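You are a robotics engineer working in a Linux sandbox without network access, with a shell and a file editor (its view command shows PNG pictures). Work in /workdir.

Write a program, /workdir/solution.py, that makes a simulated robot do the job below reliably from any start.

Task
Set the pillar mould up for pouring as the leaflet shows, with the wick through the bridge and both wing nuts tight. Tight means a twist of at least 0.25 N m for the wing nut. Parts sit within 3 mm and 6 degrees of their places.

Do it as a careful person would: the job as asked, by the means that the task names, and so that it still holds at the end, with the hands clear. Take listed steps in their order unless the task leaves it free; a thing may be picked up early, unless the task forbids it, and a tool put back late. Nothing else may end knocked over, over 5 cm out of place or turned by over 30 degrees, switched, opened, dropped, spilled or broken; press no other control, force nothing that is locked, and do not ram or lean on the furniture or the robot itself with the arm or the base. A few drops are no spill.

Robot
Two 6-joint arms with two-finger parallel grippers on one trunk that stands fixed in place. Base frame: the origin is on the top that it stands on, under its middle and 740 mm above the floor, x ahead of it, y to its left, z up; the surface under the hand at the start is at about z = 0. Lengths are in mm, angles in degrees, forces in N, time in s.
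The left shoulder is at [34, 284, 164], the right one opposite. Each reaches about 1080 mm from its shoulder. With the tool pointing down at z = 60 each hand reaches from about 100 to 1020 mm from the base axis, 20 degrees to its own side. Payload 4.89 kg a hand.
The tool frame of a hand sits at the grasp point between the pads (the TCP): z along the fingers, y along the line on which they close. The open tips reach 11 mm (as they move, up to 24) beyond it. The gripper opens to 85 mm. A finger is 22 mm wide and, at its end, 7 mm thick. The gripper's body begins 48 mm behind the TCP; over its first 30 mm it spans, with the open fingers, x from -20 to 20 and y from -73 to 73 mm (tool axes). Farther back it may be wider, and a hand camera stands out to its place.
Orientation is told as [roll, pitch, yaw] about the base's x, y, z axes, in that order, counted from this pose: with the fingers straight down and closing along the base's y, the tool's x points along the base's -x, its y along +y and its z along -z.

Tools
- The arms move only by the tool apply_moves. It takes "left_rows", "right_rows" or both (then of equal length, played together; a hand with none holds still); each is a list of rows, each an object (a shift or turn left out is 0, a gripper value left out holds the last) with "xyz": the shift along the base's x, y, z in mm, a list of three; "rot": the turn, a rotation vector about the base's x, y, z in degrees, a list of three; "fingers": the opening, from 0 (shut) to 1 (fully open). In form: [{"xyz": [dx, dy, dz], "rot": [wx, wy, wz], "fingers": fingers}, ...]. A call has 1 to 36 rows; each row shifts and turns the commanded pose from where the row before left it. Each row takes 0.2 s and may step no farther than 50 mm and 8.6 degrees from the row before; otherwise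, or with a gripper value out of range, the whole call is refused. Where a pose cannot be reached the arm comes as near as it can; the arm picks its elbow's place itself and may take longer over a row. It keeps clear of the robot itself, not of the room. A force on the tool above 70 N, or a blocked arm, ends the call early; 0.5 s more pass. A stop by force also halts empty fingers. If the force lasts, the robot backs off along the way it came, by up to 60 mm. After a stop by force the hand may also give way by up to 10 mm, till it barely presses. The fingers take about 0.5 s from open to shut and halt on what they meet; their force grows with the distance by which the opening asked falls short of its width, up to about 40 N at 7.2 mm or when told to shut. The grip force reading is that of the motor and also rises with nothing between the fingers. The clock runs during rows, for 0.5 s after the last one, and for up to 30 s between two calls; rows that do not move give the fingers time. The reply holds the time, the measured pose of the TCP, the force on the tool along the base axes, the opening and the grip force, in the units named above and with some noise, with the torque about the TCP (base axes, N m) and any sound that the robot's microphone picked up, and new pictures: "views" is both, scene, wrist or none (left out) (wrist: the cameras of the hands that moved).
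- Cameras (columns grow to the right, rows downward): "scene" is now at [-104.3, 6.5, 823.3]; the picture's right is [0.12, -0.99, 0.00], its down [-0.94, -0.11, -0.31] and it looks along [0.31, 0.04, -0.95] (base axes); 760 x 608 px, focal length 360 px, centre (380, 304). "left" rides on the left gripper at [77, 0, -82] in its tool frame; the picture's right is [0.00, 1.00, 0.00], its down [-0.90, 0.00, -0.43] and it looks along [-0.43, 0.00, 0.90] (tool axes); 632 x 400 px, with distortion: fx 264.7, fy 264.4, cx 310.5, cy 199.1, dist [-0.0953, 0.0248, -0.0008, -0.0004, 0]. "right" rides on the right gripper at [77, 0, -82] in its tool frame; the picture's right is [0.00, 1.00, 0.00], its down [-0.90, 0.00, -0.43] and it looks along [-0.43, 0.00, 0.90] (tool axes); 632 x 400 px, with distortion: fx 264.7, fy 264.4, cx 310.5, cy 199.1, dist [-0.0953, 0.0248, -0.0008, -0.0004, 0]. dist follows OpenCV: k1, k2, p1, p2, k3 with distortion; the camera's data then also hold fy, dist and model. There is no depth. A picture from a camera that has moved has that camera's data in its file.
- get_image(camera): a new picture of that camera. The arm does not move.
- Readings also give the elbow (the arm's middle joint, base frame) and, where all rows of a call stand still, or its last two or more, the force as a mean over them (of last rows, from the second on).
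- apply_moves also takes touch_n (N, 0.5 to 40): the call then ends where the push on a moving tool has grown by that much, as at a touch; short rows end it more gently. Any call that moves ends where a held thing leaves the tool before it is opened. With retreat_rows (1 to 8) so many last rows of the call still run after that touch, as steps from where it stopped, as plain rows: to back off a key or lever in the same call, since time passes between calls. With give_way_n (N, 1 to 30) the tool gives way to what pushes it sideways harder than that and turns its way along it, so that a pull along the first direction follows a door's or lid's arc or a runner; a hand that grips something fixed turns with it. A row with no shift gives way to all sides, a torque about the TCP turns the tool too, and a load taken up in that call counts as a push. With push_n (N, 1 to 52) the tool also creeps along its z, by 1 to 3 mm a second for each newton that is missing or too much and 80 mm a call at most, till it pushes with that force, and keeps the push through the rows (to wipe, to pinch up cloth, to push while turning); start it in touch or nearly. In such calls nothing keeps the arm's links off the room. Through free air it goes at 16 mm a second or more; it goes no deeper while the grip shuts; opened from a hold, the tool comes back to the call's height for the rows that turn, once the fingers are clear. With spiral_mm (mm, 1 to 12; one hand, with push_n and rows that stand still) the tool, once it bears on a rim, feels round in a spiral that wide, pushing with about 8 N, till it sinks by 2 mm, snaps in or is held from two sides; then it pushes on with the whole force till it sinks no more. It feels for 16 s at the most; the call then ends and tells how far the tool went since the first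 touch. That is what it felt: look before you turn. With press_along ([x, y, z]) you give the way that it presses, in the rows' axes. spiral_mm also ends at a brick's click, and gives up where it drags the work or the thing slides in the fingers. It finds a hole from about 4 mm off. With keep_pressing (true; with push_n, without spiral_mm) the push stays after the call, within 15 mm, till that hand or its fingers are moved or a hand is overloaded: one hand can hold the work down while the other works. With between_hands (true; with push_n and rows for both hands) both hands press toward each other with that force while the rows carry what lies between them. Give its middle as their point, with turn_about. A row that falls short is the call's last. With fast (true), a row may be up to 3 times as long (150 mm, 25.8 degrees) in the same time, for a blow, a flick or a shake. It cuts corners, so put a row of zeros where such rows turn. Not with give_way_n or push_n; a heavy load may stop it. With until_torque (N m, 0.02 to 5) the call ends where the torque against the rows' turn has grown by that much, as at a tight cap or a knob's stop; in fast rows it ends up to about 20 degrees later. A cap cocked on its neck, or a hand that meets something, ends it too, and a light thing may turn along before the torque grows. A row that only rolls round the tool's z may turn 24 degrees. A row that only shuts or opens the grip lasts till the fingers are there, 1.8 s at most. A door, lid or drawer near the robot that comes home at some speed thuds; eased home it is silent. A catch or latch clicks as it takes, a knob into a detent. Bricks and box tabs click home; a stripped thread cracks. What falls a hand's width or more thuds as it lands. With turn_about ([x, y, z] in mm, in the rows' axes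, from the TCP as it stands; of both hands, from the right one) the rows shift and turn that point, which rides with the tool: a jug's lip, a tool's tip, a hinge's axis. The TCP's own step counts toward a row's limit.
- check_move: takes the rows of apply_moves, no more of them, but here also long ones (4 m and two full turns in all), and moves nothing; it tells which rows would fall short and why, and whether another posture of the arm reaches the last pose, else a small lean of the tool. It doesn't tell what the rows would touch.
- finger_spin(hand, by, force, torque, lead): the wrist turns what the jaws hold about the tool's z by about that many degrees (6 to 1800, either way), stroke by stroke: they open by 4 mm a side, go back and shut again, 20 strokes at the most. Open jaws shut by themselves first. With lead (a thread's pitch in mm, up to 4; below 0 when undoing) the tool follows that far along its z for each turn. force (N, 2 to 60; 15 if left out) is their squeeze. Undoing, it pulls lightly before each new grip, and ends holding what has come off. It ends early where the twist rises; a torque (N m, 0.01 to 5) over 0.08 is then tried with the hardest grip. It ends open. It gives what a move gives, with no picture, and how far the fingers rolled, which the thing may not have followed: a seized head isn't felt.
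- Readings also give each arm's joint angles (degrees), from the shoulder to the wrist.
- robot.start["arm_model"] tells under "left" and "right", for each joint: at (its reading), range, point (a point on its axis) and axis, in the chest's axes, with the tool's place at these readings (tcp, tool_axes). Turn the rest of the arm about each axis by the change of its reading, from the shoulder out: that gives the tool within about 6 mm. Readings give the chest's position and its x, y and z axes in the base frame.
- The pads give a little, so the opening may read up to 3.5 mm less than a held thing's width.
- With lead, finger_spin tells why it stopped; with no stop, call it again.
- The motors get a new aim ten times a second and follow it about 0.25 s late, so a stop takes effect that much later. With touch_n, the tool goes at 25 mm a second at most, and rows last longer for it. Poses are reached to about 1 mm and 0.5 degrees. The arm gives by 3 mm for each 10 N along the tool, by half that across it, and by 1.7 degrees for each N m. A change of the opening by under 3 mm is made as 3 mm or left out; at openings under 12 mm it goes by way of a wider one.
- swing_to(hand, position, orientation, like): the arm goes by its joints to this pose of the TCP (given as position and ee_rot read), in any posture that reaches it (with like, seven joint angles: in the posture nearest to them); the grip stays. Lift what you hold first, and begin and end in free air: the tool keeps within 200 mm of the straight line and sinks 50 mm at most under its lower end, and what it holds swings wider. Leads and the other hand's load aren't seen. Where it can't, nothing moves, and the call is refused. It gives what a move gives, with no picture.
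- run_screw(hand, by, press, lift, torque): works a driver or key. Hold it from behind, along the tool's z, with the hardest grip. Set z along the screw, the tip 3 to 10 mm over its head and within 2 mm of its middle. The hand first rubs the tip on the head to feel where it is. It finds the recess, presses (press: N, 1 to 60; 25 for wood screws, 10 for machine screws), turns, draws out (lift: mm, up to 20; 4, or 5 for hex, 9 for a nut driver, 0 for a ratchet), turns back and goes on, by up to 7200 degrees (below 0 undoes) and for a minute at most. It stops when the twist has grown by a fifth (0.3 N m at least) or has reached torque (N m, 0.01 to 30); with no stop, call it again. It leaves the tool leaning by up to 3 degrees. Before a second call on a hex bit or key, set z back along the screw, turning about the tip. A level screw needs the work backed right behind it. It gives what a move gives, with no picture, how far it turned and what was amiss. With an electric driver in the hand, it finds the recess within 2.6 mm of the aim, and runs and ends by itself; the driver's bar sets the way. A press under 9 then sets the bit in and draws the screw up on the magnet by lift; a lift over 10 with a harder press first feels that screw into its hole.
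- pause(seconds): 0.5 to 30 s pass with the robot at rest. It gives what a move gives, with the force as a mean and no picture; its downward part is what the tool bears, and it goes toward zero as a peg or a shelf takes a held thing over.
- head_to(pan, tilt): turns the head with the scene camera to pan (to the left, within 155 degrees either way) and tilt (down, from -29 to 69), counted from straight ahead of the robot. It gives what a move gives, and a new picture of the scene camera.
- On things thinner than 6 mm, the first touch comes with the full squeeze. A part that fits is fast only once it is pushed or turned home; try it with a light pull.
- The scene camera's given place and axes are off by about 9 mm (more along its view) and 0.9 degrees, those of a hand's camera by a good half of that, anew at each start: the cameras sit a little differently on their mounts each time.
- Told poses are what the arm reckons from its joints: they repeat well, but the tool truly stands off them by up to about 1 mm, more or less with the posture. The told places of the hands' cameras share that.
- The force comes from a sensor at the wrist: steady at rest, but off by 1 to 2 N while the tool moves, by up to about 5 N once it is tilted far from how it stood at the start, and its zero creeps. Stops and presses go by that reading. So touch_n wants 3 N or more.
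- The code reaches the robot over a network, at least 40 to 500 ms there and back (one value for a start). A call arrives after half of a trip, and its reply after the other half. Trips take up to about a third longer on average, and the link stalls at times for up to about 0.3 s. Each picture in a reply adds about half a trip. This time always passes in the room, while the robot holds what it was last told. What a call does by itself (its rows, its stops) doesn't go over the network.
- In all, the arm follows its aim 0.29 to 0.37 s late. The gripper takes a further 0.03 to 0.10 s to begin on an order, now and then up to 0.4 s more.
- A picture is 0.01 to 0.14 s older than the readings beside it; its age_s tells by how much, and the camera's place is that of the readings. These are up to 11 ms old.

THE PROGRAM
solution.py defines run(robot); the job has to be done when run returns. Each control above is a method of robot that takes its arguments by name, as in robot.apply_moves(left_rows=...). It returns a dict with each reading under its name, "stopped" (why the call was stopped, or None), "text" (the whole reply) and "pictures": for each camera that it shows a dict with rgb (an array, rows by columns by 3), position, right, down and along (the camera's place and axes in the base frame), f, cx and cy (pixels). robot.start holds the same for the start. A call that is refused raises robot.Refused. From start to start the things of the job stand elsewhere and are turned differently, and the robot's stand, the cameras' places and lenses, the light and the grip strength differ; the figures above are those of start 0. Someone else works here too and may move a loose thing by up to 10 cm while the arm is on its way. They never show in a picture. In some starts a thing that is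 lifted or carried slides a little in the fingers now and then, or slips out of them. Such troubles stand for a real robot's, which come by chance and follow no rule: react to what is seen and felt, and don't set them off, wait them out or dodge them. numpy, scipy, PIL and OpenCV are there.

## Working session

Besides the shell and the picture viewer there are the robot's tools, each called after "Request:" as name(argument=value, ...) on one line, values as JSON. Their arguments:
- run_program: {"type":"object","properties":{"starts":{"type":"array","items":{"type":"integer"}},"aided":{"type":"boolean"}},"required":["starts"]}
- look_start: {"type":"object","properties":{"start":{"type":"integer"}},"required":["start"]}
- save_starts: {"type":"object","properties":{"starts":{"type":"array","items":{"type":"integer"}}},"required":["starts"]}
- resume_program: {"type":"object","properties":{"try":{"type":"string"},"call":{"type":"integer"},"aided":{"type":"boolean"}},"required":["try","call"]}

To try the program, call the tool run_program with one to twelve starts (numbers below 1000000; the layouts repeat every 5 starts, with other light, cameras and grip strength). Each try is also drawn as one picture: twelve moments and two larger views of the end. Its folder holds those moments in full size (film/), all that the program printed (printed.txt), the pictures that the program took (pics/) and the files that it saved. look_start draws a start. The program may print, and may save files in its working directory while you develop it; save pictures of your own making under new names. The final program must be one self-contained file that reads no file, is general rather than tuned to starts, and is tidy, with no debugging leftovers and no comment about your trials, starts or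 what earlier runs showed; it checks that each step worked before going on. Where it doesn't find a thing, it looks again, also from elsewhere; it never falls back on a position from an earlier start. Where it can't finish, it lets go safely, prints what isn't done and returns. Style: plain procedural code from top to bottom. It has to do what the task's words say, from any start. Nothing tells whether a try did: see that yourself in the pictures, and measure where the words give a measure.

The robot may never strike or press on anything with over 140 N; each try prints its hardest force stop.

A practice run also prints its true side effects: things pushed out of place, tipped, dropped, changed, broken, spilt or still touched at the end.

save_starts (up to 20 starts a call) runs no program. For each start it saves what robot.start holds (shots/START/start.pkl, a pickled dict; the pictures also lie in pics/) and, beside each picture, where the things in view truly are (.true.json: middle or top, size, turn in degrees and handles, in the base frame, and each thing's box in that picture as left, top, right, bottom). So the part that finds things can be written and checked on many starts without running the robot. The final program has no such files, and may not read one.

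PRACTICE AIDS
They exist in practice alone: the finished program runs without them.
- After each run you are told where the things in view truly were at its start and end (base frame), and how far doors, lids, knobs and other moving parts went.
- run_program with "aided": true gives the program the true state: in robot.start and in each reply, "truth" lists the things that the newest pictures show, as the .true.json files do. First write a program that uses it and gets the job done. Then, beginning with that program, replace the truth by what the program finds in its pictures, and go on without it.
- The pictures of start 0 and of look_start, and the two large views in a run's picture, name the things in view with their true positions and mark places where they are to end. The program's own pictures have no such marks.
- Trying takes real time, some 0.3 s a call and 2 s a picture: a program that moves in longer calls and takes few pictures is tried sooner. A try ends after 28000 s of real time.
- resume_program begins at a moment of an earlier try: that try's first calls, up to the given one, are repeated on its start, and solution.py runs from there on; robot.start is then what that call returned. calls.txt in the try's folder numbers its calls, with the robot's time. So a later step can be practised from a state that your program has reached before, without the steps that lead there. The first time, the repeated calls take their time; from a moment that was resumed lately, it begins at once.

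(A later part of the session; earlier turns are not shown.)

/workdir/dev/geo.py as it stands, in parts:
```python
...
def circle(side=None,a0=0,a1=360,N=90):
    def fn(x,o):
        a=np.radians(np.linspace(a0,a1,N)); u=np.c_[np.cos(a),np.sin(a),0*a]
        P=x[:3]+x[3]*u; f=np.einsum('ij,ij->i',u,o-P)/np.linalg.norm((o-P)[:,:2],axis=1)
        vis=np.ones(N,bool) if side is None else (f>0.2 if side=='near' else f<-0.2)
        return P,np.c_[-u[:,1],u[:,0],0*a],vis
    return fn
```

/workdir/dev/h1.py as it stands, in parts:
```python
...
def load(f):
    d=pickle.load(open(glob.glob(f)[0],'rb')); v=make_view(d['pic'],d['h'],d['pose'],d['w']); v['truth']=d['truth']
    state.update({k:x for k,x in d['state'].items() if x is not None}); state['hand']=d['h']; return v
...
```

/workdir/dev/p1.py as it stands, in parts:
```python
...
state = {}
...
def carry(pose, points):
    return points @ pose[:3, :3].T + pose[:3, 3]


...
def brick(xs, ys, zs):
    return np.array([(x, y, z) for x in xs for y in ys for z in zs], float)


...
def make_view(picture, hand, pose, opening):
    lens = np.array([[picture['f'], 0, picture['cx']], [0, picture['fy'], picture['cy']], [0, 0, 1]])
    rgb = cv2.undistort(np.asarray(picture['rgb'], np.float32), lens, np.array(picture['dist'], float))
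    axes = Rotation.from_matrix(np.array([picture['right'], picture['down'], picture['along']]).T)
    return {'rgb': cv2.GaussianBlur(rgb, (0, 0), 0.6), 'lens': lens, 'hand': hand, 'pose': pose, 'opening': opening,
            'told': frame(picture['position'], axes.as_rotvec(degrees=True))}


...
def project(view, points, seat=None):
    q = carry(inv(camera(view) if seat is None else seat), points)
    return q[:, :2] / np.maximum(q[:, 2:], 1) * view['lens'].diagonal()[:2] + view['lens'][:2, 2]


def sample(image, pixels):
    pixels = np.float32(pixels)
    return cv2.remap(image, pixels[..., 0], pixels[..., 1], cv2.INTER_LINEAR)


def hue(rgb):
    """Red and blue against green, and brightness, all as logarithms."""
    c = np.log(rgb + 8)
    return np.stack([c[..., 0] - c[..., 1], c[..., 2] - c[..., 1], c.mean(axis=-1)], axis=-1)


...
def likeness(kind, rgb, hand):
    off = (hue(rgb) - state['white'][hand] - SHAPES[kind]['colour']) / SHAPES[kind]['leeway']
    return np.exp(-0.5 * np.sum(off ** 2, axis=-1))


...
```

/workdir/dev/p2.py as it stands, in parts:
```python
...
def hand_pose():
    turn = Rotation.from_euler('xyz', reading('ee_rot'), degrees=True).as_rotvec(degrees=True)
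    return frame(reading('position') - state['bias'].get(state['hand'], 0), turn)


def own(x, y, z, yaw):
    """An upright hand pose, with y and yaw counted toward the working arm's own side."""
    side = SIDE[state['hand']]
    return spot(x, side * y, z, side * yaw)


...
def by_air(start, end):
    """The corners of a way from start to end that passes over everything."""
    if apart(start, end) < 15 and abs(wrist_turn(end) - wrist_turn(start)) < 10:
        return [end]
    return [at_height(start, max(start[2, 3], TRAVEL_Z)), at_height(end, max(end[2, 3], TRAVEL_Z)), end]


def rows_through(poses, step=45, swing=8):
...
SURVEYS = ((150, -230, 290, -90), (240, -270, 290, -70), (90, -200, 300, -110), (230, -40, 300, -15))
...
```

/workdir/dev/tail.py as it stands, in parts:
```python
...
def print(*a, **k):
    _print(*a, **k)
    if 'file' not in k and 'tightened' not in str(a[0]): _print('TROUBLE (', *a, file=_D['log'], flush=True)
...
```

```bash
cd /workdir/runs; sed -n '/===== DROPS/,$p' 041_start18/log.txt | cut -c1-200 | tail -60; tail -40 041_start18/calls.txt | cut -c1-200; cat 041_start18/printed.txt | tail -20
```

```text
LOOK 088_nut_find_dropped t 688.5 [ 100.5 -150.4  240. ] yaw -45 w 85.2
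   ANY nut at [  22.6 -100.6] q 0.34 [ 17.8 -99.2   4.4] tilt 92 xz -0.01 [([18.0, -100.0, 7.0], 121), ([84.0, -212.0, 22.0], 0)]
TROUBLE ( nut: it lies tilted by 92 degrees; setting it right
   REACH {('plan_turn', 3, False): 10}
TROUBLE ( error there is no clear way to stand it up
LOOK 089_nut_look_from t 698.7 [ 149.2 -230.1  289.9] yaw -90 w 85.2
   CHANGES [(352, [23.0, -101.0])] [([18.0, -100.0, 7.0], 121), ([84.0, -212.0, 22.0], 0)]
LOOK 090_nut_look_from t 702.0 [149.6  19.  290.1] yaw -90 w 85.2
   CHANGES [(123, [24.0, -91.0]), (21, [103.0, -129.0])] [([18.0, -100.0, 7.0], 121), ([84.0, -212.0, 22.0], 0)]
LOOK 091_nut_look_from t 707.1 [  90.  -100.7  201. ] yaw 0 w 85.2
LOOK 092_nut_find_dropped t 709.7 [ 90.  -61.1 189.7] yaw 50 w 85.2
LOOK 093_nut_find_dropped t 712.3 [  80.4 -170.7  200.3] yaw 0 w 85.2
LOOK 094_nut_find_dropped t 714.7 [ 100.  -150.8  239.3] yaw -45 w 85.2
   ANY nut at [  22.7 -100.9] q 0.32 [ 17.9 -99.2   4.1] tilt 91 xz 0.01 [([18.0, -100.0, 7.0], 121), ([84.0, -212.0, 22.0], 0)]
TROUBLE ( nut: it lies tilted by 91 degrees; setting it right
   REACH {('plan_turn', 3, False): 10}
TROUBLE ( error there is no clear way to stand it up
LOOK 095_nut_look_from t 725.6 [ 149.9 -230.6  289.8] yaw -90 w 85.2
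   CHANGES [(356, [23.0, -101.0])] [([18.0, -100.0, 7.0], 121), ([84.0, -212.0, 22.0], 0)]
LOOK 096_nut_look_from t 729.0 [149.4  19.  290.2] yaw -90 w 85.2
   CHANGES [(126, [24.0, -91.0])] [([18.0, -100.0, 7.0], 121), ([84.0, -212.0, 22.0], 0)]
LOOK 097_nut_look_from t 734.3 [ 89.7 -99.9 199.9] yaw 0 w 85.2
LOOK 098_nut_find_dropped t 736.9 [ 89.3 -61.4 190.3] yaw 50 w 85.2
LOOK 099_nut_find_dropped t 739.5 [  80.4 -170.5  199.7] yaw 0 w 85.2
LOOK 100_nut_find_dropped t 741.9 [ 100.2 -150.6  239.7] yaw -45 w 85.2
   ANY nut at [  22.7 -100.6] q 0.33 [ 17.8 -99.1   5.2] tilt 92 xz 0.01 [([18.0, -100.0, 7.0], 121), ([84.0, -212.0, 22.0], 0)]
TROUBLE ( nut: it lies tilted by 92 degrees; setting it right
   TURN ([18.0, -107.0, 25.0], 88, -15) ([109.0, -139.0, 42.0], -32, 44)
   come_down 26 ok [  17.2 -108.4   32.9] yaw 88 F [-0.8 -0.5  0.2] Tz -0.02 w 54.4 
   sink 12 stopped in row 12 (left hand): the force on the tool changed by as muc [  17.2 -108.4   22.8] yaw 88 F [-1.5  0.3  1.5] Tz -0.03 w 54.4 
   grip 3 ok [  17.  -108.3   25.6] yaw 88 F [-0.9 -0.3 -0.9] Tz -0.04 w 37.2 
   sink 35 stopped in row 18 (left hand): the force on the tool changed by as muc [ 109.3 -139.3   46.9] yaw -32 F [-0.6 -0.3 -0.5] Tz -0.04 w 37.2 
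   grip 3 ok [ 109.3 -139.3   46.9] yaw -32 F [-1.  0. -1.] Tz -0.03 w 54.0 
   REACH {('plan_turn', 3, True): 1, ('plan_turn', 9, False): 1, ('plan_turn', 9, True): 1}
LOOK 101_nut_look_from t 793.5 [ 149.  -230.8  290.4] yaw -90 w 85.2
   CHANGES [(308, [112.0, -142.0])] [([112.0, -142.0, 22.0], 0), ([84.0, -212.0, 22.0], 0)]
LOOK 102_nut_look_from t 796.8 [149.6  19.5 289.8] yaw -90 w 85.2
   CHANGES [(120, [112.0, -141.0])] [([112.0, -142.0, 22.0], 0), ([84.0, -212.0, 22.0], 0)]
LOOK 103_nut_look_from t 801.9 [ 133.3 -140.5  201. ] yaw -0 w 84.8
LOOK 104_nut_find_dropped t 804.5 [ 132.5 -102.3  189.9] yaw 50 w 85.2
LOOK 105_nut_find_dropped t 807.1 [ 122.4 -212.3  198.8] yaw -0 w 84.8
LOOK 106_nut_find_dropped t 809.5 [ 142.3 -191.8  240.8] yaw -45 w 85.2
   fit find nut q 0.70 [ 112.4 -142.2   12. ] moved [-0.3  0.3  0. ] [ 0.   0.  -3.8] err [ 0.4 -0.2  0. ] yaw 0 tilt 0
   fit find nut q 0.45 [ 113.7 -141.9    0. ] moved [0.6 0.8 0. ] [0.  0.  6.1] err [  1.7   0.1 -12. ] yaw 0 tilt 0
LOOK 107_nut_look_from t 813.6 [ 150.3 -230.   290. ] yaw -90 w 85.2
   fit find nut q 0.60 [ 112.3 -142.1   12. ] moved [ 0.4 -0.5  0. ] [ 0.   0.  -4.4] err [ 0.3 -0.1  0. ] yaw -0 tilt 0
   fit find nut q 0.50 [  84.1 -211.7   12. ] moved [ 0.8 -0.2  0. ] [ 0.  0. -0.] err [0.1 0.3 0. ] yaw -0 tilt 0
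   fit find nut q 0.62 [ 111.2 -141.7    0. ] moved [-0.1 -0.5  0. ] [ 0.   0.  -4.3] err [ -0.8   0.3 -12. ] yaw -0 tilt 0
   fit find nut q 0.54 [  81.8 -213.8    0. ] moved [-0.2  0.3  0. ] [ 0.   0.  -0.2] err [ -2.2  -1.8 -12. ] yaw -0 tilt 0
   PLAN nut yaw 56 lean [0. 0. 0.] gap 38
LOOK 108_nut_pick t 821.2 [ 91.8 -99.4 175.6] yaw 56 w 36.0
LOOK 109_nut_pick t 823.7 [ 112.4 -141.4   72.6] yaw 60 w 36.0
   fit <genexpr> nut q 0.61 [ 112.5 -142.1   12. ] moved [0.5 0.1 0. ] [ 0.   0.  -4.2] err [ 0.5 -0.1  0. ] yaw -0 tilt 0
   fit <genexpr> nut q 0.23 [ 115.4 -140.8    0. ] moved [-1.4  0.4  0. ] [ 0.   0.  -5.5] err [  3.4   1.2 -12. ] yaw -12 tilt 0
   fit refit nut q 0.55 [ 112.6 -142.2   12. ] moved [-0.   0.1  0. ] [ 0.   0.  -0.6] err [ 0.6 -0.2  0. ] yaw -1 tilt 0
   come_down 6 ok [ 112.5 -142.3   50.3] yaw 55 F [-0.7 -1.1  0.3] Tz 0.02 w 36.0 
   sink 12 stopped in row 9 (left hand): the force on the tool changed by as much [ 112.6 -142.1   44.2] yaw 55 F [-0.5 -1.1  1.1] Tz -0.01 w 36.0 
LOOK 110_nut_pick t 830.8 [ 112.6 -142.2   44.3] yaw 55 w 36.0
   fit refit nut q 0.64 [ 112.6 -142.4   12. ] moved [0.2 0.1 0. ] [ 0.   0.  -0.5] err [ 0.6 -0.4  0. ] yaw -1 tilt 0
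TROUBLE ( error the arm fell short
319 734.3 s apply_moves
320 736.9 s apply_moves
321 739.5 s apply_moves
322 741.9 s apply_moves
323 747.2 s check_move
324 747.3 s check_move
325 747.3 s check_move
326 752.9 s apply_moves
327 758.8 s apply_moves
328 761.9 s apply_moves
329 763.5 s apply_moves
330 765.6 s apply_moves
331 767.6 s apply_moves
332 775.3 s apply_moves
333 780.3 s apply_moves
334 784.5 s apply_moves
335 786.0 s apply_moves
336 788.8 s apply_moves
337 793.5 s apply_moves
338 796.8 s apply_moves
339 797.0 s check_move
340 797.1 s check_move
341 797.2 s check_move
342 797.3 s check_move
343 797.4 s check_move
344 801.9 s apply_moves
345 804.5 s apply_moves
346 807.1 s apply_moves
347 809.5 s apply_moves
348 813.6 s apply_moves
349 814.8 s check_move
350 814.9 s check_move
351 821.2 s apply_moves
352 823.7 s apply_moves
353 825.1 s apply_moves
354 827.0 s apply_moves
355 829.4 s apply_moves
356 830.8 s apply_moves
357 832.0 s apply_moves
358 834.9 s apply_moves

During handling of the above exception, another exception occurred:

Traceback (most recent call last):
  File "solution.py", line 1409, in run
    print('error', e); let_go()
                       ~~~~~~^^
  File "solution.py", line 1238, in let_go
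    rise()
    ~~~~^^
  File "solution.py", line 616, in rise
    go(at_height(start, max(start[2, 3], TRAVEL_Z)), step=25)
    ~~^^^^^^^^^^^^^^^^^^^^^^^^^^^^^^^^^^^^^^^^^^^^^^^^^^^^^^^
  File "solution.py", line 588, in go
    raise RuntimeError('the arm fell short')
RuntimeError: the arm fell short
```

```bash
cd /workdir; python - <<'E'
import pickle,glob
f=glob.glob('shots/*/start.pkl')[0]
s=pickle.load(open(f,'rb'))
import pprint
pprint.pprint(s['arm_model'])
print([k for k in s])
E
```

```text
{'left': {'at': [-3.34, -11.75, 0.0, 110.98, 99.26, 90.04, -3.34],
          'axis': [[0.0, 0.0, -1.0],
                   [-0.0582, 0.9983, 0.0],
                   [0.0, 0.0, 0.0],
                   [-0.0582, 0.9983, 0.0],
                   [0.0582, -0.9983, 0.0],
                   [0.9983, 0.0582, 0.0006],
                   [-0.0005, -0.0008, 1.0]],
          'point': [[60.0, 420.0, 0.0],
                    [68.0, 282.2, 0.0],
                    [68.0, 282.2, 0.0],
                    [-26.0, 408.0, 416.1],
                    [360.3, 430.5, 353.2],
                    [367.7, 303.7, 353.3],
                    [467.6, 309.6, 253.3]],
          'range': [[-170.0, 170.0],
                    [-95.0, 112.0],
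                    [0.0, 0.0],
                    [2.0, 164.0],
                    [-66.0, 273.0],
                    [-170.0, 170.0],
                    [-175.0, 175.0]],
          'slides': [False, False, False, False, False, False, False],
          'tcp': [467.6, 309.7, 111.3],
          'tool_axes': [[-1.0, 0.0001, -0.0005],
                        [0.0001, 1.0, 0.0008],
                        [0.0005, 0.0008, -1.0]]},
 'right': {'at': [13.6, 4.19, 0.0, 87.96, 92.09, 89.95, 13.65],
           'axis': [[0.0, 0.0, 1.0],
                    [-0.2351, 0.972, 0.0],
                    [0.0, 0.0, 0.0],
                    [-0.2351, 0.972, 0.0],
                    [0.2351, -0.972, 0.0],
                    [-0.972, -0.2351, 0.001],
                    [-0.0012, 0.0006, -1.0]],
           'point': [[60.0, -420.0, 0.0],
                     [27.5, -285.9, 0.0],
                     [27.5, -285.9, 0.0],
                     [88.5, -405.9, 423.9],
                     [469.3, -313.8, 409.2],
                     [439.4, -190.3, 409.2],
                     [536.5, -166.8, 309.1]],
           'range': [[-170.0, 170.0],
                     [-95.0, 112.0],
                     [0.0, 0.0],
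                     [2.0, 164.0],
                     [-66.0, 273.0],
                     [-170.0, 170.0],
                     [-175.0, 175.0]],
           'slides': [False, False, False, False, False, False, False],
           'tcp': [536.3, -166.7, 167.1],
           'tool_axes': [[-1.0, 0.0008, 0.0012],
                         [0.0008, 1.0, 0.0006],
                         [-0.0012, 0.0006, -1.0]]}}
['stopped', 'text', 't', 'left_position', 'left_ee_rot', 'left_wrist_force', 'left_torque', 'left_gripper_width', 'left_finger_force', 'left_joint angles', 'left_elbow', 'right_position', 'right_ee_rot', 'right_wrist_force', 'right_torque', 'right_gripper_width', 'right_finger_force', 'right_joint angles', 'right_elbow', 'chest position', 'chest axes', 'pictures', 'arm_model']
```

```bash
cd /workdir; cat > solution.py <<'E'
def run(robot):
    print(robot.start['text'])
    r=robot.check_move(left_rows=[{'xyz':[0,0,-6]}]); print(r['text'])
    r=robot.apply_moves(left_rows=[{'xyz':[0,0,-6]},{'xyz':[0,0,0]}]); print(r['text'])
    r=robot.check_move(left_rows=[{'xyz':[0,0,200]}]); print(r['text'])
    r=robot.apply_moves(left_rows=[{'xyz':[0,0,20]}]*3); print(r['text'])
E
ls runs/041_start18 | head -20; ls runs/041_start18 | wc -l
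```

```text
000_stand_look_from.pkl
001_stand_calibrate.pkl
002_stand_calibrate.pkl
003_stand_calibrate.pkl
004_stand_calibrate.pkl
005_stand_calibrate.pkl
006_stand_look_from.pkl
007_stand_calibrate.pkl
008_stand_calibrate.pkl
009_stand_calibrate.pkl
010_stand_calibrate.pkl
011_stand_calibrate.pkl
012_seal_look_from.pkl
013_seal_look_from.pkl
014_seal_pick.pkl
015_seal_pick.pkl
016_seal_pick.pkl
017_seal_pick.pkl
018_seal_put.pkl
019_seal_put.pkl
121
```

Request:
resume_program(try="041_start18", call=356, aided=true)

```text
start 18: the program ran to its end; ended at 833 s after 4 calls; force stops 0; side effects: none; picture: runs/042_start18/film.png
truly, at the start (base frame, mm): mould stand middle [152.0, 19.0, 71.0], turned -88.0 degrees; pink mould seal middle [162.0, 298.0, 23.0], turned -100.0 degrees; long wick middle [147.0, 216.0, 66.0], turned -100.0 degrees; mould shell middle [258.0, 287.0, 57.0], turned -100.0 degrees; mould shell middle [242.0, 200.0, 57.0], turned -100.0 degrees; orange clamp band middle [169.0, -139.0, 20.0], turned -100.0 degrees; blue pouring collar middle [154.0, -230.0, 23.0], turned -100.0 degrees; wick bridge middle [246.0, -199.0, 24.0], turned -100.0 degrees; wing nut middle [97.0, -133.0, 22.0], turned -100.0 degrees; wing nut middle [84.0, -212.0, 22.0], turned -100.0 degrees; pillar mould leaflet middle [476.0, 30.0, 133.0], turned -101.0 degrees
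truly, at the end (base frame, mm): mould stand middle [152.0, 19.0, 71.0], turned -88.0 degrees; pink mould seal middle [153.0, 20.0, 25.0], turned -140.0 degrees; long wick middle [152.0, 20.0, 85.0], turned -141.0 degrees; mould shell middle [139.0, 19.0, 62.0], turned 92.0 degrees; mould shell middle [166.0, 20.0, 62.0], turned -89.0 degrees; orange clamp band middle [153.0, 19.0, 69.0], turned -66.0 degrees; blue pouring collar middle [152.0, 19.0, 110.0], turned -98.0 degrees; wick bridge middle [152.0, 19.0, 125.0], turned -89.0 degrees; wing nut middle [112.0, -142.0, 22.0], turned 56.0 degrees; wing nut middle [84.0, -212.0, 22.0], turned -100.0 degrees; collar board middle [170.0, -186.0, 11.0], turned -100.0 degrees; pillar mould leaflet middle [476.0, 30.0, 133.0], turned -101.0 degrees; shell board middle [207.0, 252.0, 7.0], turned -100.0 degrees
t: 830.8
left_position: [112.5, -143.1, 44.1]
left_ee_rot: [0.1, 0.2, 55.2]
left_wrist_force: [-0.7, -0.9, 0.8]
left_mean force: [-0.66, -1.08, 0.87]
left_torque: [0.16, -0.07, -0.01]
left_gripper_width: 36.0
left_finger_force: 0.4
left_joint angles: [70.9, 22.8, 0.0, 110.7, 133.6, 89.8, 126.1]
left_elbow: [107.0, 261.9, 555.9]
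right_position: [-74.3, -300.3, 519.6]
right_ee_rot: [-0.2, -0.1, 89.9]
right_wrist_force: [0.2, -0.3, 0.1]
right_mean force: [0.33, -0.31, 0.32]
right_torque: [0.05, 0.0, -0.01]
right_gripper_width: 85.2
right_finger_force: 0.1
right_joint angles: [90.6, -38.9, 0.0, 86.0, 47.2, 90.2, 0.7]
right_elbow: [56.1, -687.1, 495.0]
left joints allow a turn about the tool's z of: [300.0, -40.0]
chest position: [-0.1, 0.1, 164.0]
chest axes: [[1.0, 0.0, 0.0], [0.0, 1.0, 0.0], [0.0, 0.0, 1.0]]
every row is in reach
t: 832.0
left_position: [112.8, -143.4, 43.6]
left_ee_rot: [0.4, 0.2, 55.1]
left_wrist_force: [-0.7, 2.1, 14.2]
left_torque: [0.39, 0.18, -0.06]
left_gripper_width: 36.8
left_finger_force: 3.2
left_joint angles: [70.8, 22.9, 0.0, 110.5, 133.2, 89.6, 125.9]
left_elbow: [108.0, 261.1, 555.1]
right_position: [-74.3, -300.3, 519.7]
right_ee_rot: [-0.2, -0.1, 89.8]
right_wrist_force: [0.1, -0.6, 0.4]
right_torque: [0.08, -0.02, -0.01]
right_gripper_width: 85.2
right_finger_force: 0.1
right_joint angles: [90.6, -38.9, 0.0, 86.0, 47.2, 90.2, 0.7]
right_elbow: [56.1, -687.1, 495.0]
left joints allow a turn about the tool's z of: [300.0, -40.0]
chest position: [-0.1, 0.1, 164.0]
chest axes: [[1.0, 0.0, 0.0], [0.0, 1.0, -0.0001], [0.0, 0.0001, 1.0]]
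every row is in reach
t: 833.4
left_position: [112.4, -142.4, 98.3]
left_ee_rot: [0.0, 0.2, 55.2]
left_wrist_force: [-0.3, -0.8, -0.8]
left_torque: [0.11, -0.06, -0.01]
left_gripper_width: 36.0
left_finger_force: 0.1
left_joint angles: [70.9, 17.8, 0.0, 107.9, 125.8, 89.8, 126.1]
left_elbow: [96.0, 294.8, 569.0]
right_position: [-74.3, -300.3, 519.6]
right_ee_rot: [-0.2, -0.1, 89.8]
right_wrist_force: [0.4, -0.5, 0.3]
right_torque: [0.07, 0.02, -0.01]
right_gripper_width: 85.2
right_finger_force: 0.0
right_joint angles: [90.6, -38.9, 0.0, 86.0, 47.2, 90.2, 0.7]
right_elbow: [56.1, -687.1, 495.0]
left joints allow a turn about the tool's z of: [300.0, -40.0]
chest position: [-0.1, 0.1, 164.0]
chest axes: [[1.0, 0.0, 0.0], [0.0, 1.0, 0.0], [0.0, 0.0, 1.0]]
```

```bash
cd /workdir/runs; python - <<'E'
import pickle,cv2,numpy as np
ims=[]
for n in ('108_nut_pick','109_nut_pick'):
    d=pickle.load(open(f'041_start18/{n}.pkl','rb')); ims.append(np.asarray(d['pic']['rgb'])[...,::-1])
cv2.imwrite('/tmp/a.png',np.hstack(ims))
E
sed -n '/===== DROPS/,$p' 041_start15/log.txt | cut -c1-200 | tail -24; tail -22 041_start15/calls.txt
```

```text
LOOK 090_nut_pick t 770.2 [  75.8 -127.8  173.5] yaw -36 w 36.0
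LOOK 091_nut_pick t 773.1 [  37.  -146.    73.1] yaw -30 w 36.0
   fit <genexpr> nut q 0.65 [  36.4 -145.2   12. ] moved [-0.4  0.1  0. ] [ 0.   0.  -6.1] err [-0.6  1.8  0. ] yaw -0 tilt 0
   fit <genexpr> nut q 0.22 [  32.5 -145.6    0. ] moved [-3.  -0.6  0. ] [0.  0.  6.9] err [ -4.5   1.4 -12. ] yaw 3 tilt 0
   fit refit nut q 0.74 [  36.4 -145.1   12. ] moved [-0.1  0.1  0. ] [ 0.   0.  -0.2] err [-0.6  1.9  0. ] yaw -0 tilt 0
   come_down 6 ok [  35.9 -144.6   49.9] yaw -36 F [-0.4  0.   1.1] Tz 0.03 w 36.0 
   sink 12 ok [  36.1 -145.1   38.3] yaw -36 F [-0.1  0.   0.6] Tz 0.03 w 36.0 
LOOK 092_nut_pick t 782.1 [  36.1 -145.    38.3] yaw -36 w 36.0
   fit refit nut q 0.75 [  36.6 -145.4   12. ] moved [ 0.3 -0.1  0. ] [0.  0.  0.9] err [-0.4  1.6  0. ] yaw 0 tilt 0
   grip 3 ok [  37.4 -145.5   38.1] yaw -36 F [ 0.  -0.1  1.2] Tz 0.02 w 16.1 
LOOK 093_nut_pick t 791.3 [  37.4 -145.5   38.1] yaw -36 w 16.1
   fit pick nut q 0.71 [  36.7 -145.6   12. ] moved [ 0.2 -0.5 -0. ] [-0.   0.  -0.3] err [-0.3  0.4 -0. ] yaw 0 tilt 0
TROUBLE ( PICKED 1
   WAY nut ground 20 [51, 29, 29, 29, 29, 29, 29, 29, 29, 29, 59, 59, 146, 161, 161]
   run 23 ok [122.1 -95.4  54.9] yaw 40 F [-0.6 -0.3  0.6] Tz 0.02 w 16.1 
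   run 4 ok [122.7 -95.3 100.9] yaw 40 F [-1.3  0.   1.3] Tz -0.03 w 30.0 
INJECT nut [122.1 -95.4  54.9] lean -60
TROUBLE ( error the arm fell short
TROUBLE ( error the arm fell short
TROUBLE ( error the arm fell short
TROUBLE ( error the arm fell short
TROUBLE ( error the arm fell short
TROUBLE ( error the arm fell short
TROUBLE ( error the arm fell short
293 791.3 s apply_moves
294 797.9 s apply_moves
295 799.5 s apply_moves
296 799.9 s check_move
297 804.9 s apply_moves
298 806.9 s apply_moves
299 808.7 s apply_moves
300 811.1 s apply_moves
301 812.6 s apply_moves
302 814.2 s apply_moves
303 815.7 s apply_moves
304 817.2 s apply_moves
305 818.8 s apply_moves
306 820.4 s apply_moves
307 822.0 s apply_moves
308 823.5 s apply_moves
309 825.1 s apply_moves
310 826.7 s apply_moves
311 828.2 s apply_moves
312 829.8 s apply_moves
313 831.4 s apply_moves
314 832.7 s apply_moves
```

View /tmp/a.png

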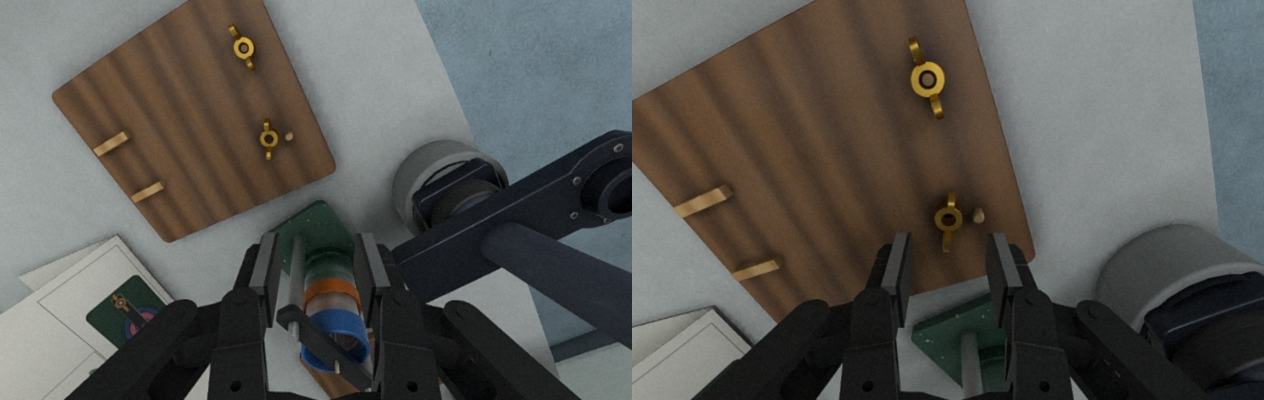

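```bash
cd /workdir; cat dev/p1.py dev/p2.py > solution.py; cat >> solution.py <<'E'

def run(robot):
    state.update(robot=robot, reply=robot.start, bias={}, hand='left')
    print(robot.start['text'])
    rows = rows_through(by_air(hand_pose(), own(*SURVEYS[0])))
    print(len(rows), rows[:4])
    print(robot.check_move(left_rows=rows[:36])['text'])
    r=robot.apply_moves(left_rows=rows[:36]); print(r['stopped'], r['text'])
E
```

```text
(no output)
```

Request:
resume_program(try="041_start15", call=299, aided=true)

```text
start 15: the program ran to its end; ended at 812 s after 2 calls; force stops 0; side effects: none; picture: runs/043_start15/film.png
truly, at the start (base frame, mm): mould stand middle [188.0, 30.0, 71.0], turned -85.0 degrees; pink mould seal middle [113.0, 287.0, 23.0], turned -86.0 degrees; long wick middle [119.0, 203.0, 66.0], turned -86.0 degrees; mould shell middle [208.0, 300.0, 57.0], turned -86.0 degrees; mould shell middle [215.0, 212.0, 57.0], turned -86.0 degrees; orange clamp band middle [103.0, -167.0, 20.0], turned -83.0 degrees; blue pouring collar middle [113.0, -259.0, 23.0], turned -83.0 degrees; wick bridge middle [193.0, -203.0, 24.0], turned -83.0 degrees; wing nut middle [32.0, -182.0, 22.0], turned -83.0 degrees; wing nut middle [41.0, -261.0, 22.0], turned -83.0 degrees; pillar mould leaflet middle [441.0, 61.0, 133.0], turned -101.0 degrees
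truly, at the end (base frame, mm): mould stand middle [188.0, 30.0, 71.0], turned -85.0 degrees; mould shell middle [174.0, 29.0, 62.0], turned 96.0 degrees; mould shell middle [202.0, 31.0, 62.0], turned -84.0 degrees; orange clamp band middle [188.0, 30.0, 69.0], turned -48.0 degrees; wick bridge middle [188.0, 30.0, 125.0], turned -84.0 degrees; wing nut middle [192.0, -57.0, 10.0], turned -131.0 degrees; wing nut middle [41.0, -261.0, 22.0], turned -83.0 degrees; collar board middle [116.0, -212.0, 11.0], turned -83.0 degrees; pillar mould leaflet middle [441.0, 61.0, 133.0], turned -101.0 degrees
t: 808.7
left_position: [121.5, -95.6, 201.3]
left_ee_rot: [-0.1, -59.9, 40.3]
left_wrist_force: [-1.1, -0.3, 0.8]
left_torque: [0.0, -0.07, -0.02]
left_gripper_width: 30.0
left_finger_force: 0.1
left_joint angles: [86.9, 29.4, 0.0, 81.5, 64.8, 133.7, 146.4]
left_elbow: [63.9, 211.1, 534.1]
right_position: [-73.3, -299.7, 519.0]
right_ee_rot: [0.1, 0.0, 89.9]
right_wrist_force: [-0.7, 1.4, 0.6]
right_torque: [-0.21, -0.08, 0.0]
right_gripper_width: 85.2
right_finger_force: 0.1
right_joint angles: [89.6, -39.0, 0.0, 86.1, 47.1, 89.9, -0.3]
right_elbow: [51.1, -688.0, 493.9]
left joints allow a turn about the tool's z of: [320.0, -20.0]
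chest position: [0.1, -0.0, 163.9]
chest axes: [[1.0, 0.0, 0.0], [0.0, 1.0, 0.0], [0.0, 0.0, 1.0]]
24 [{'xyz': [0.0, 0.0, 39.349999999999994], 'rot': [-8.781382818635065e-17, 1.046293552720831e-15, 1.9169594490689607e-15]}, {'xyz': [0.0, 0.0, 39.349999999999994], 'rot': [-8.781382818635065e-17, 1.046293552720831e-15, 1.9169594490689607e-15]}, {'xyz': [0, 0, 0]}, {'xyz': [1.5833333333333333, -7.466666666666667, 0.5555555555555556], 'rot': [-1.98322710508299, 2.6750064892758316, -7.233504095711566]}]
left hand would fall short: row 7, 8, 9, 10, 11, 12, 13, 14, 15, 16, 17, 18, 19, 20, 21 (row 7: the arm would meet the robot's body; short by 4.0 mm and 4.0 degrees; another posture of the arm reaches the last pose)
None t: 811.4
left_position: [127.2, -121.4, 281.9]
left_ee_rot: [0.3, -48.8, 15.2]
left_wrist_force: [-0.7, -0.1, 0.4]
left_torque: [0.03, -0.04, 0.0]
left_gripper_width: 30.0
left_finger_force: 0.0
left_joint angles: [87.5, 15.2, 0.0, 90.7, 91.4, 137.1, 109.2]
left_elbow: [58.0, 308.0, 573.9]
left hand out of reach, approached as far as the arm can: row 7 (row 7: the arm would meet the robot's body; short by 4.0 mm and 4.0 degrees)
right_position: [-73.3, -299.7, 519.0]
right_ee_rot: [0.1, 0.0, 89.9]
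right_wrist_force: [-0.8, 1.2, 0.8]
right_torque: [-0.18, -0.09, 0.01]
right_gripper_width: 85.2
right_finger_force: 0.2
right_joint angles: [89.6, -39.0, 0.0, 86.1, 47.1, 89.9, -0.3]
right_elbow: [51.1, -688.0, 493.9]
left joints allow a turn about the tool's z of: [280.0, -60.0]
chest position: [0.1, -0.0, 163.9]
chest axes: [[1.0, 0.0, 0.0], [0.0, 1.0, 0.0], [0.0, 0.0, 1.0]]
```

```bash
cd /workdir/dev; cat h1.py; cat > /tmp/t.py <<'E'
import pickle,glob,cv2,numpy as np
exec(open('p1.py').read()); exec(open('p2.py').read())
ims=[]
for f in sorted(glob.glob('../runs/04[01]_start*/*_bridge_seated.pkl')+glob.glob('../runs/03[68]_start*/*_bridge_seated.pkl')):
    d=pickle.load(open(f,'rb')); state.update(d['state']); state['hand']=d['h']
    v=make_view(d['pic'],d['h'],d['pose'],d['w'])
    pts=carry(state['stand'],brick((-1.5,0,1.5),(-1.5,0,1.5),[135]))
    px=project(v,pts); rgb=sample(v['rgb'],px[None])[0]
    side=sample(v['rgb'],project(v,carry(state['stand'],brick((-14,14),[0],[129])))[None])[0]
    print(f[8:],likeness('wick',rgb,d['h']).max().round(2),(hue(rgb)-state['white'][d['h']])[:,2].max().round(2),(hue(side)-state['white'][d['h']])[:,2].round(2))
    c=px[4].astype(int); im=v['rgb'][max(0,c[1]-30):c[1]+30,c[0]-40:c[0]+40]
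    im=cv2.resize(np.uint8(im.clip(0,255))[...,::-1],(240,180),interpolation=cv2.INTER_CUBIC); cv2.circle(im,(121,91),2,(0,0,255),-1); ims.append(im)
ims=ims[:15]
while len(ims)%5: ims.append(ims[0]*0)
cv2.imwrite('/tmp/a.png',np.vstack([np.hstack(ims[i:i+5]) for i in range(0,len(ims),5)]))
E
python /tmp/t.py
```

```text
import pickle,glob,time,os,sys,numpy as np
exec(open('/workdir/dev/p1.py').read()+open('/workdir/dev/p2.py').read())
np.set_printoptions(precision=1,suppress=True,linewidth=200)
FULL = {'stand': 'mould stand', 'seal': 'pink mould seal', 'wick': 'long wick', 'shell': 'mould shell', 'band': 'orange clamp', 'collar': 'blue pouring', 'bridge': 'wick bridge', 'nut': 'wing nut'}
def load(f):
    d=pickle.load(open(glob.glob(f)[0],'rb')); v=make_view(d['pic'],d['h'],d['pose'],d['w']); v['truth']=d['truth']
    state.update({k:x for k,x in d['state'].items() if x is not None}); state['hand']=d['h']; return v
def case(f):
    a=pickle.load(open(f,'rb')); run=os.path.dirname(f)
    a['vs']=[load(f'{run}/%03d_*.pkl'%i) for i in range(a['n']-a['views'],a['n'])]
    if 'patch' not in a:
        fs=sorted(glob.glob(f'{run}/*_look_from.pkl')); k=a['kind']
        ref=[load(x) for x in fs if f'_{k}_' in os.path.basename(x)][:2]
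        now=[load(x) for x in fs if int(os.path.basename(x)[:3])<a['n']-a['views']][-2:]
        a['patch']=max([p for v,e in zip(now,ref) for p in changes(k,v,e)],key=lambda p:p[0])[1]
        load(f'{run}/%03d_*.pkl'%(a['n']-1))
    ts=[t for v in a['vs'] for t in v['truth'] or [] if FULL[a['kind']] in t['name']]
    a['t']=min(ts,key=lambda t:np.linalg.norm(t['centre'][:2]-place_of(a['patch'],20))) if ts else None
    return a
def reachable(*p): return True
def hand_pose(): return own(*READY)
def show(p): return (p[:3, 3].round().tolist(), round(heading(p)), round(rotvec(spot(0, 0, 0, -heading(p)) @ p)[1]))
def draw(v,kind,M,others=(),size=300,half=70,centre=None):
    s=size/(2*half)
    E=SHAPES[kind]['edges']; P=carry(M,E[:,:3]); uv=project(v,P); seen=showing(kind,E,(inv(M)@camera(v))[:3,3]-E[:,:3])
    vis=unhidden(v,skyline(v,[carry(M,B) for B in SHAPES[kind]['hides']]+list(others)),P)
    c=(uv.min(0)+uv.max(0))/2 if centre is None else project(v,np.array([centre],float))[0]
    A=np.array([[-s,0,(c[0]+half)*s],[0,-s,(c[1]+half)*s]])
    im=cv2.warpAffine(v['rgb'][:,:,::-1].clip(0,255).astype(np.uint8),A,(size,size),flags=cv2.INTER_CUBIC)
    for q,a,b in zip(uv,seen,vis):
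        if a: cv2.circle(im,tuple(((A[:,:2]@q+A[:,2])*16).astype(int)),12,(0,255,0) if b else (0,0,255),-1,cv2.LINE_AA,4)
    return im
def sheet(ims,cols,out='/workdir/tmp/m.png'):
    ims=list(ims)
    while len(ims)%cols: ims.append(ims[0]*0)
    cv2.imwrite(out,np.vstack([np.hstack(ims[i:i+cols]) for i in range(0,len(ims),cols)]))
class _Robot: start=pickle.load(open('/workdir/shots/0/start.pkl','rb'))
state['robot']=_Robot; state['bumps']=[]
036_start10/069_bridge_seated.pkl 0.99 -0.1 [-1.05 -0.82]
036_start15/071_bridge_seated.pkl 0.94 0.21 [-0.99 -0.74]
036_start18/069_bridge_seated.pkl 0.96 -0.27 [-1.15 -0.95]
036_start21/071_bridge_seated.pkl 0.99 -0.07 [-1.21 -1.11]
036_start22/069_bridge_seated.pkl 0.99 -0.03 [-1.  -0.8]
036_start24/071_bridge_seated.pkl 0.97 -0.07 [-1.17 -0.96]
038_start21/196_bridge_seated.pkl 0.97 -0.17 [-0.85 -1.55]
038_start21/197_bridge_seated.pkl 0.95 -0.29 [-0.93 -1.15]
038_start21/198_bridge_seated.pkl 0.97 -0.03 [-0.96 -1.18]
038_start21/219_bridge_seated.pkl 0.94 -0.34 [-1.29 -1.16]
038_start22/183_bridge_seated.pkl 0.96 -0.22 [-0.99 -1.38]
038_start22/184_bridge_seated.pkl 0.98 -0.18 [-0.88 -1.36]
038_start22/185_bridge_seated.pkl 0.98 0.01 [-0.74 -1.18]
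038_start22/207_bridge_seated.pkl 0.99 0.07 [-0.95 -0.74]
038_start23/195_bridge_seated.pkl 0.95 -0.23 [-0.86 -1.2 ]
038_start23/196_bridge_seated.pkl 0.92 -0.26 [-0.71 -1.14]
038_start23/197_bridge_seated.pkl 0.96 0.07 [-0.72 -0.93]
040_start20/078_bridge_seated.pkl 0.98 -0.18 [-1.1  -0.88]
040_start21/076_bridge_seated.pkl 0.98 -0.07 [-1.31 -1.17]
040_start22/088_bridge_seated.pkl 1.0 -0.12 [-1.03 -0.87]
040_start23/076_bridge_seated.pkl 0.98 0.0 [-0.94 -0.77]
040_start24/077_bridge_seated.pkl 0.95 -0.24 [-1.08 -0.87]
041_start15/076_bridge_seated.pkl 0.98 0.09 [-0.97 -0.7 ]
041_start16/078_bridge_seated.pkl 0.97 -0.21 [-1.11 -0.93]
041_start17/088_bridge_seated.pkl 0.98 0.01 [-1.05 -0.89]
041_start18/076_bridge_seated.pkl 0.97 0.04 [-1.07 -0.87]
041_start19/078_bridge_seated.pkl 0.99 -0.11 [-1.2  -0.94]
```

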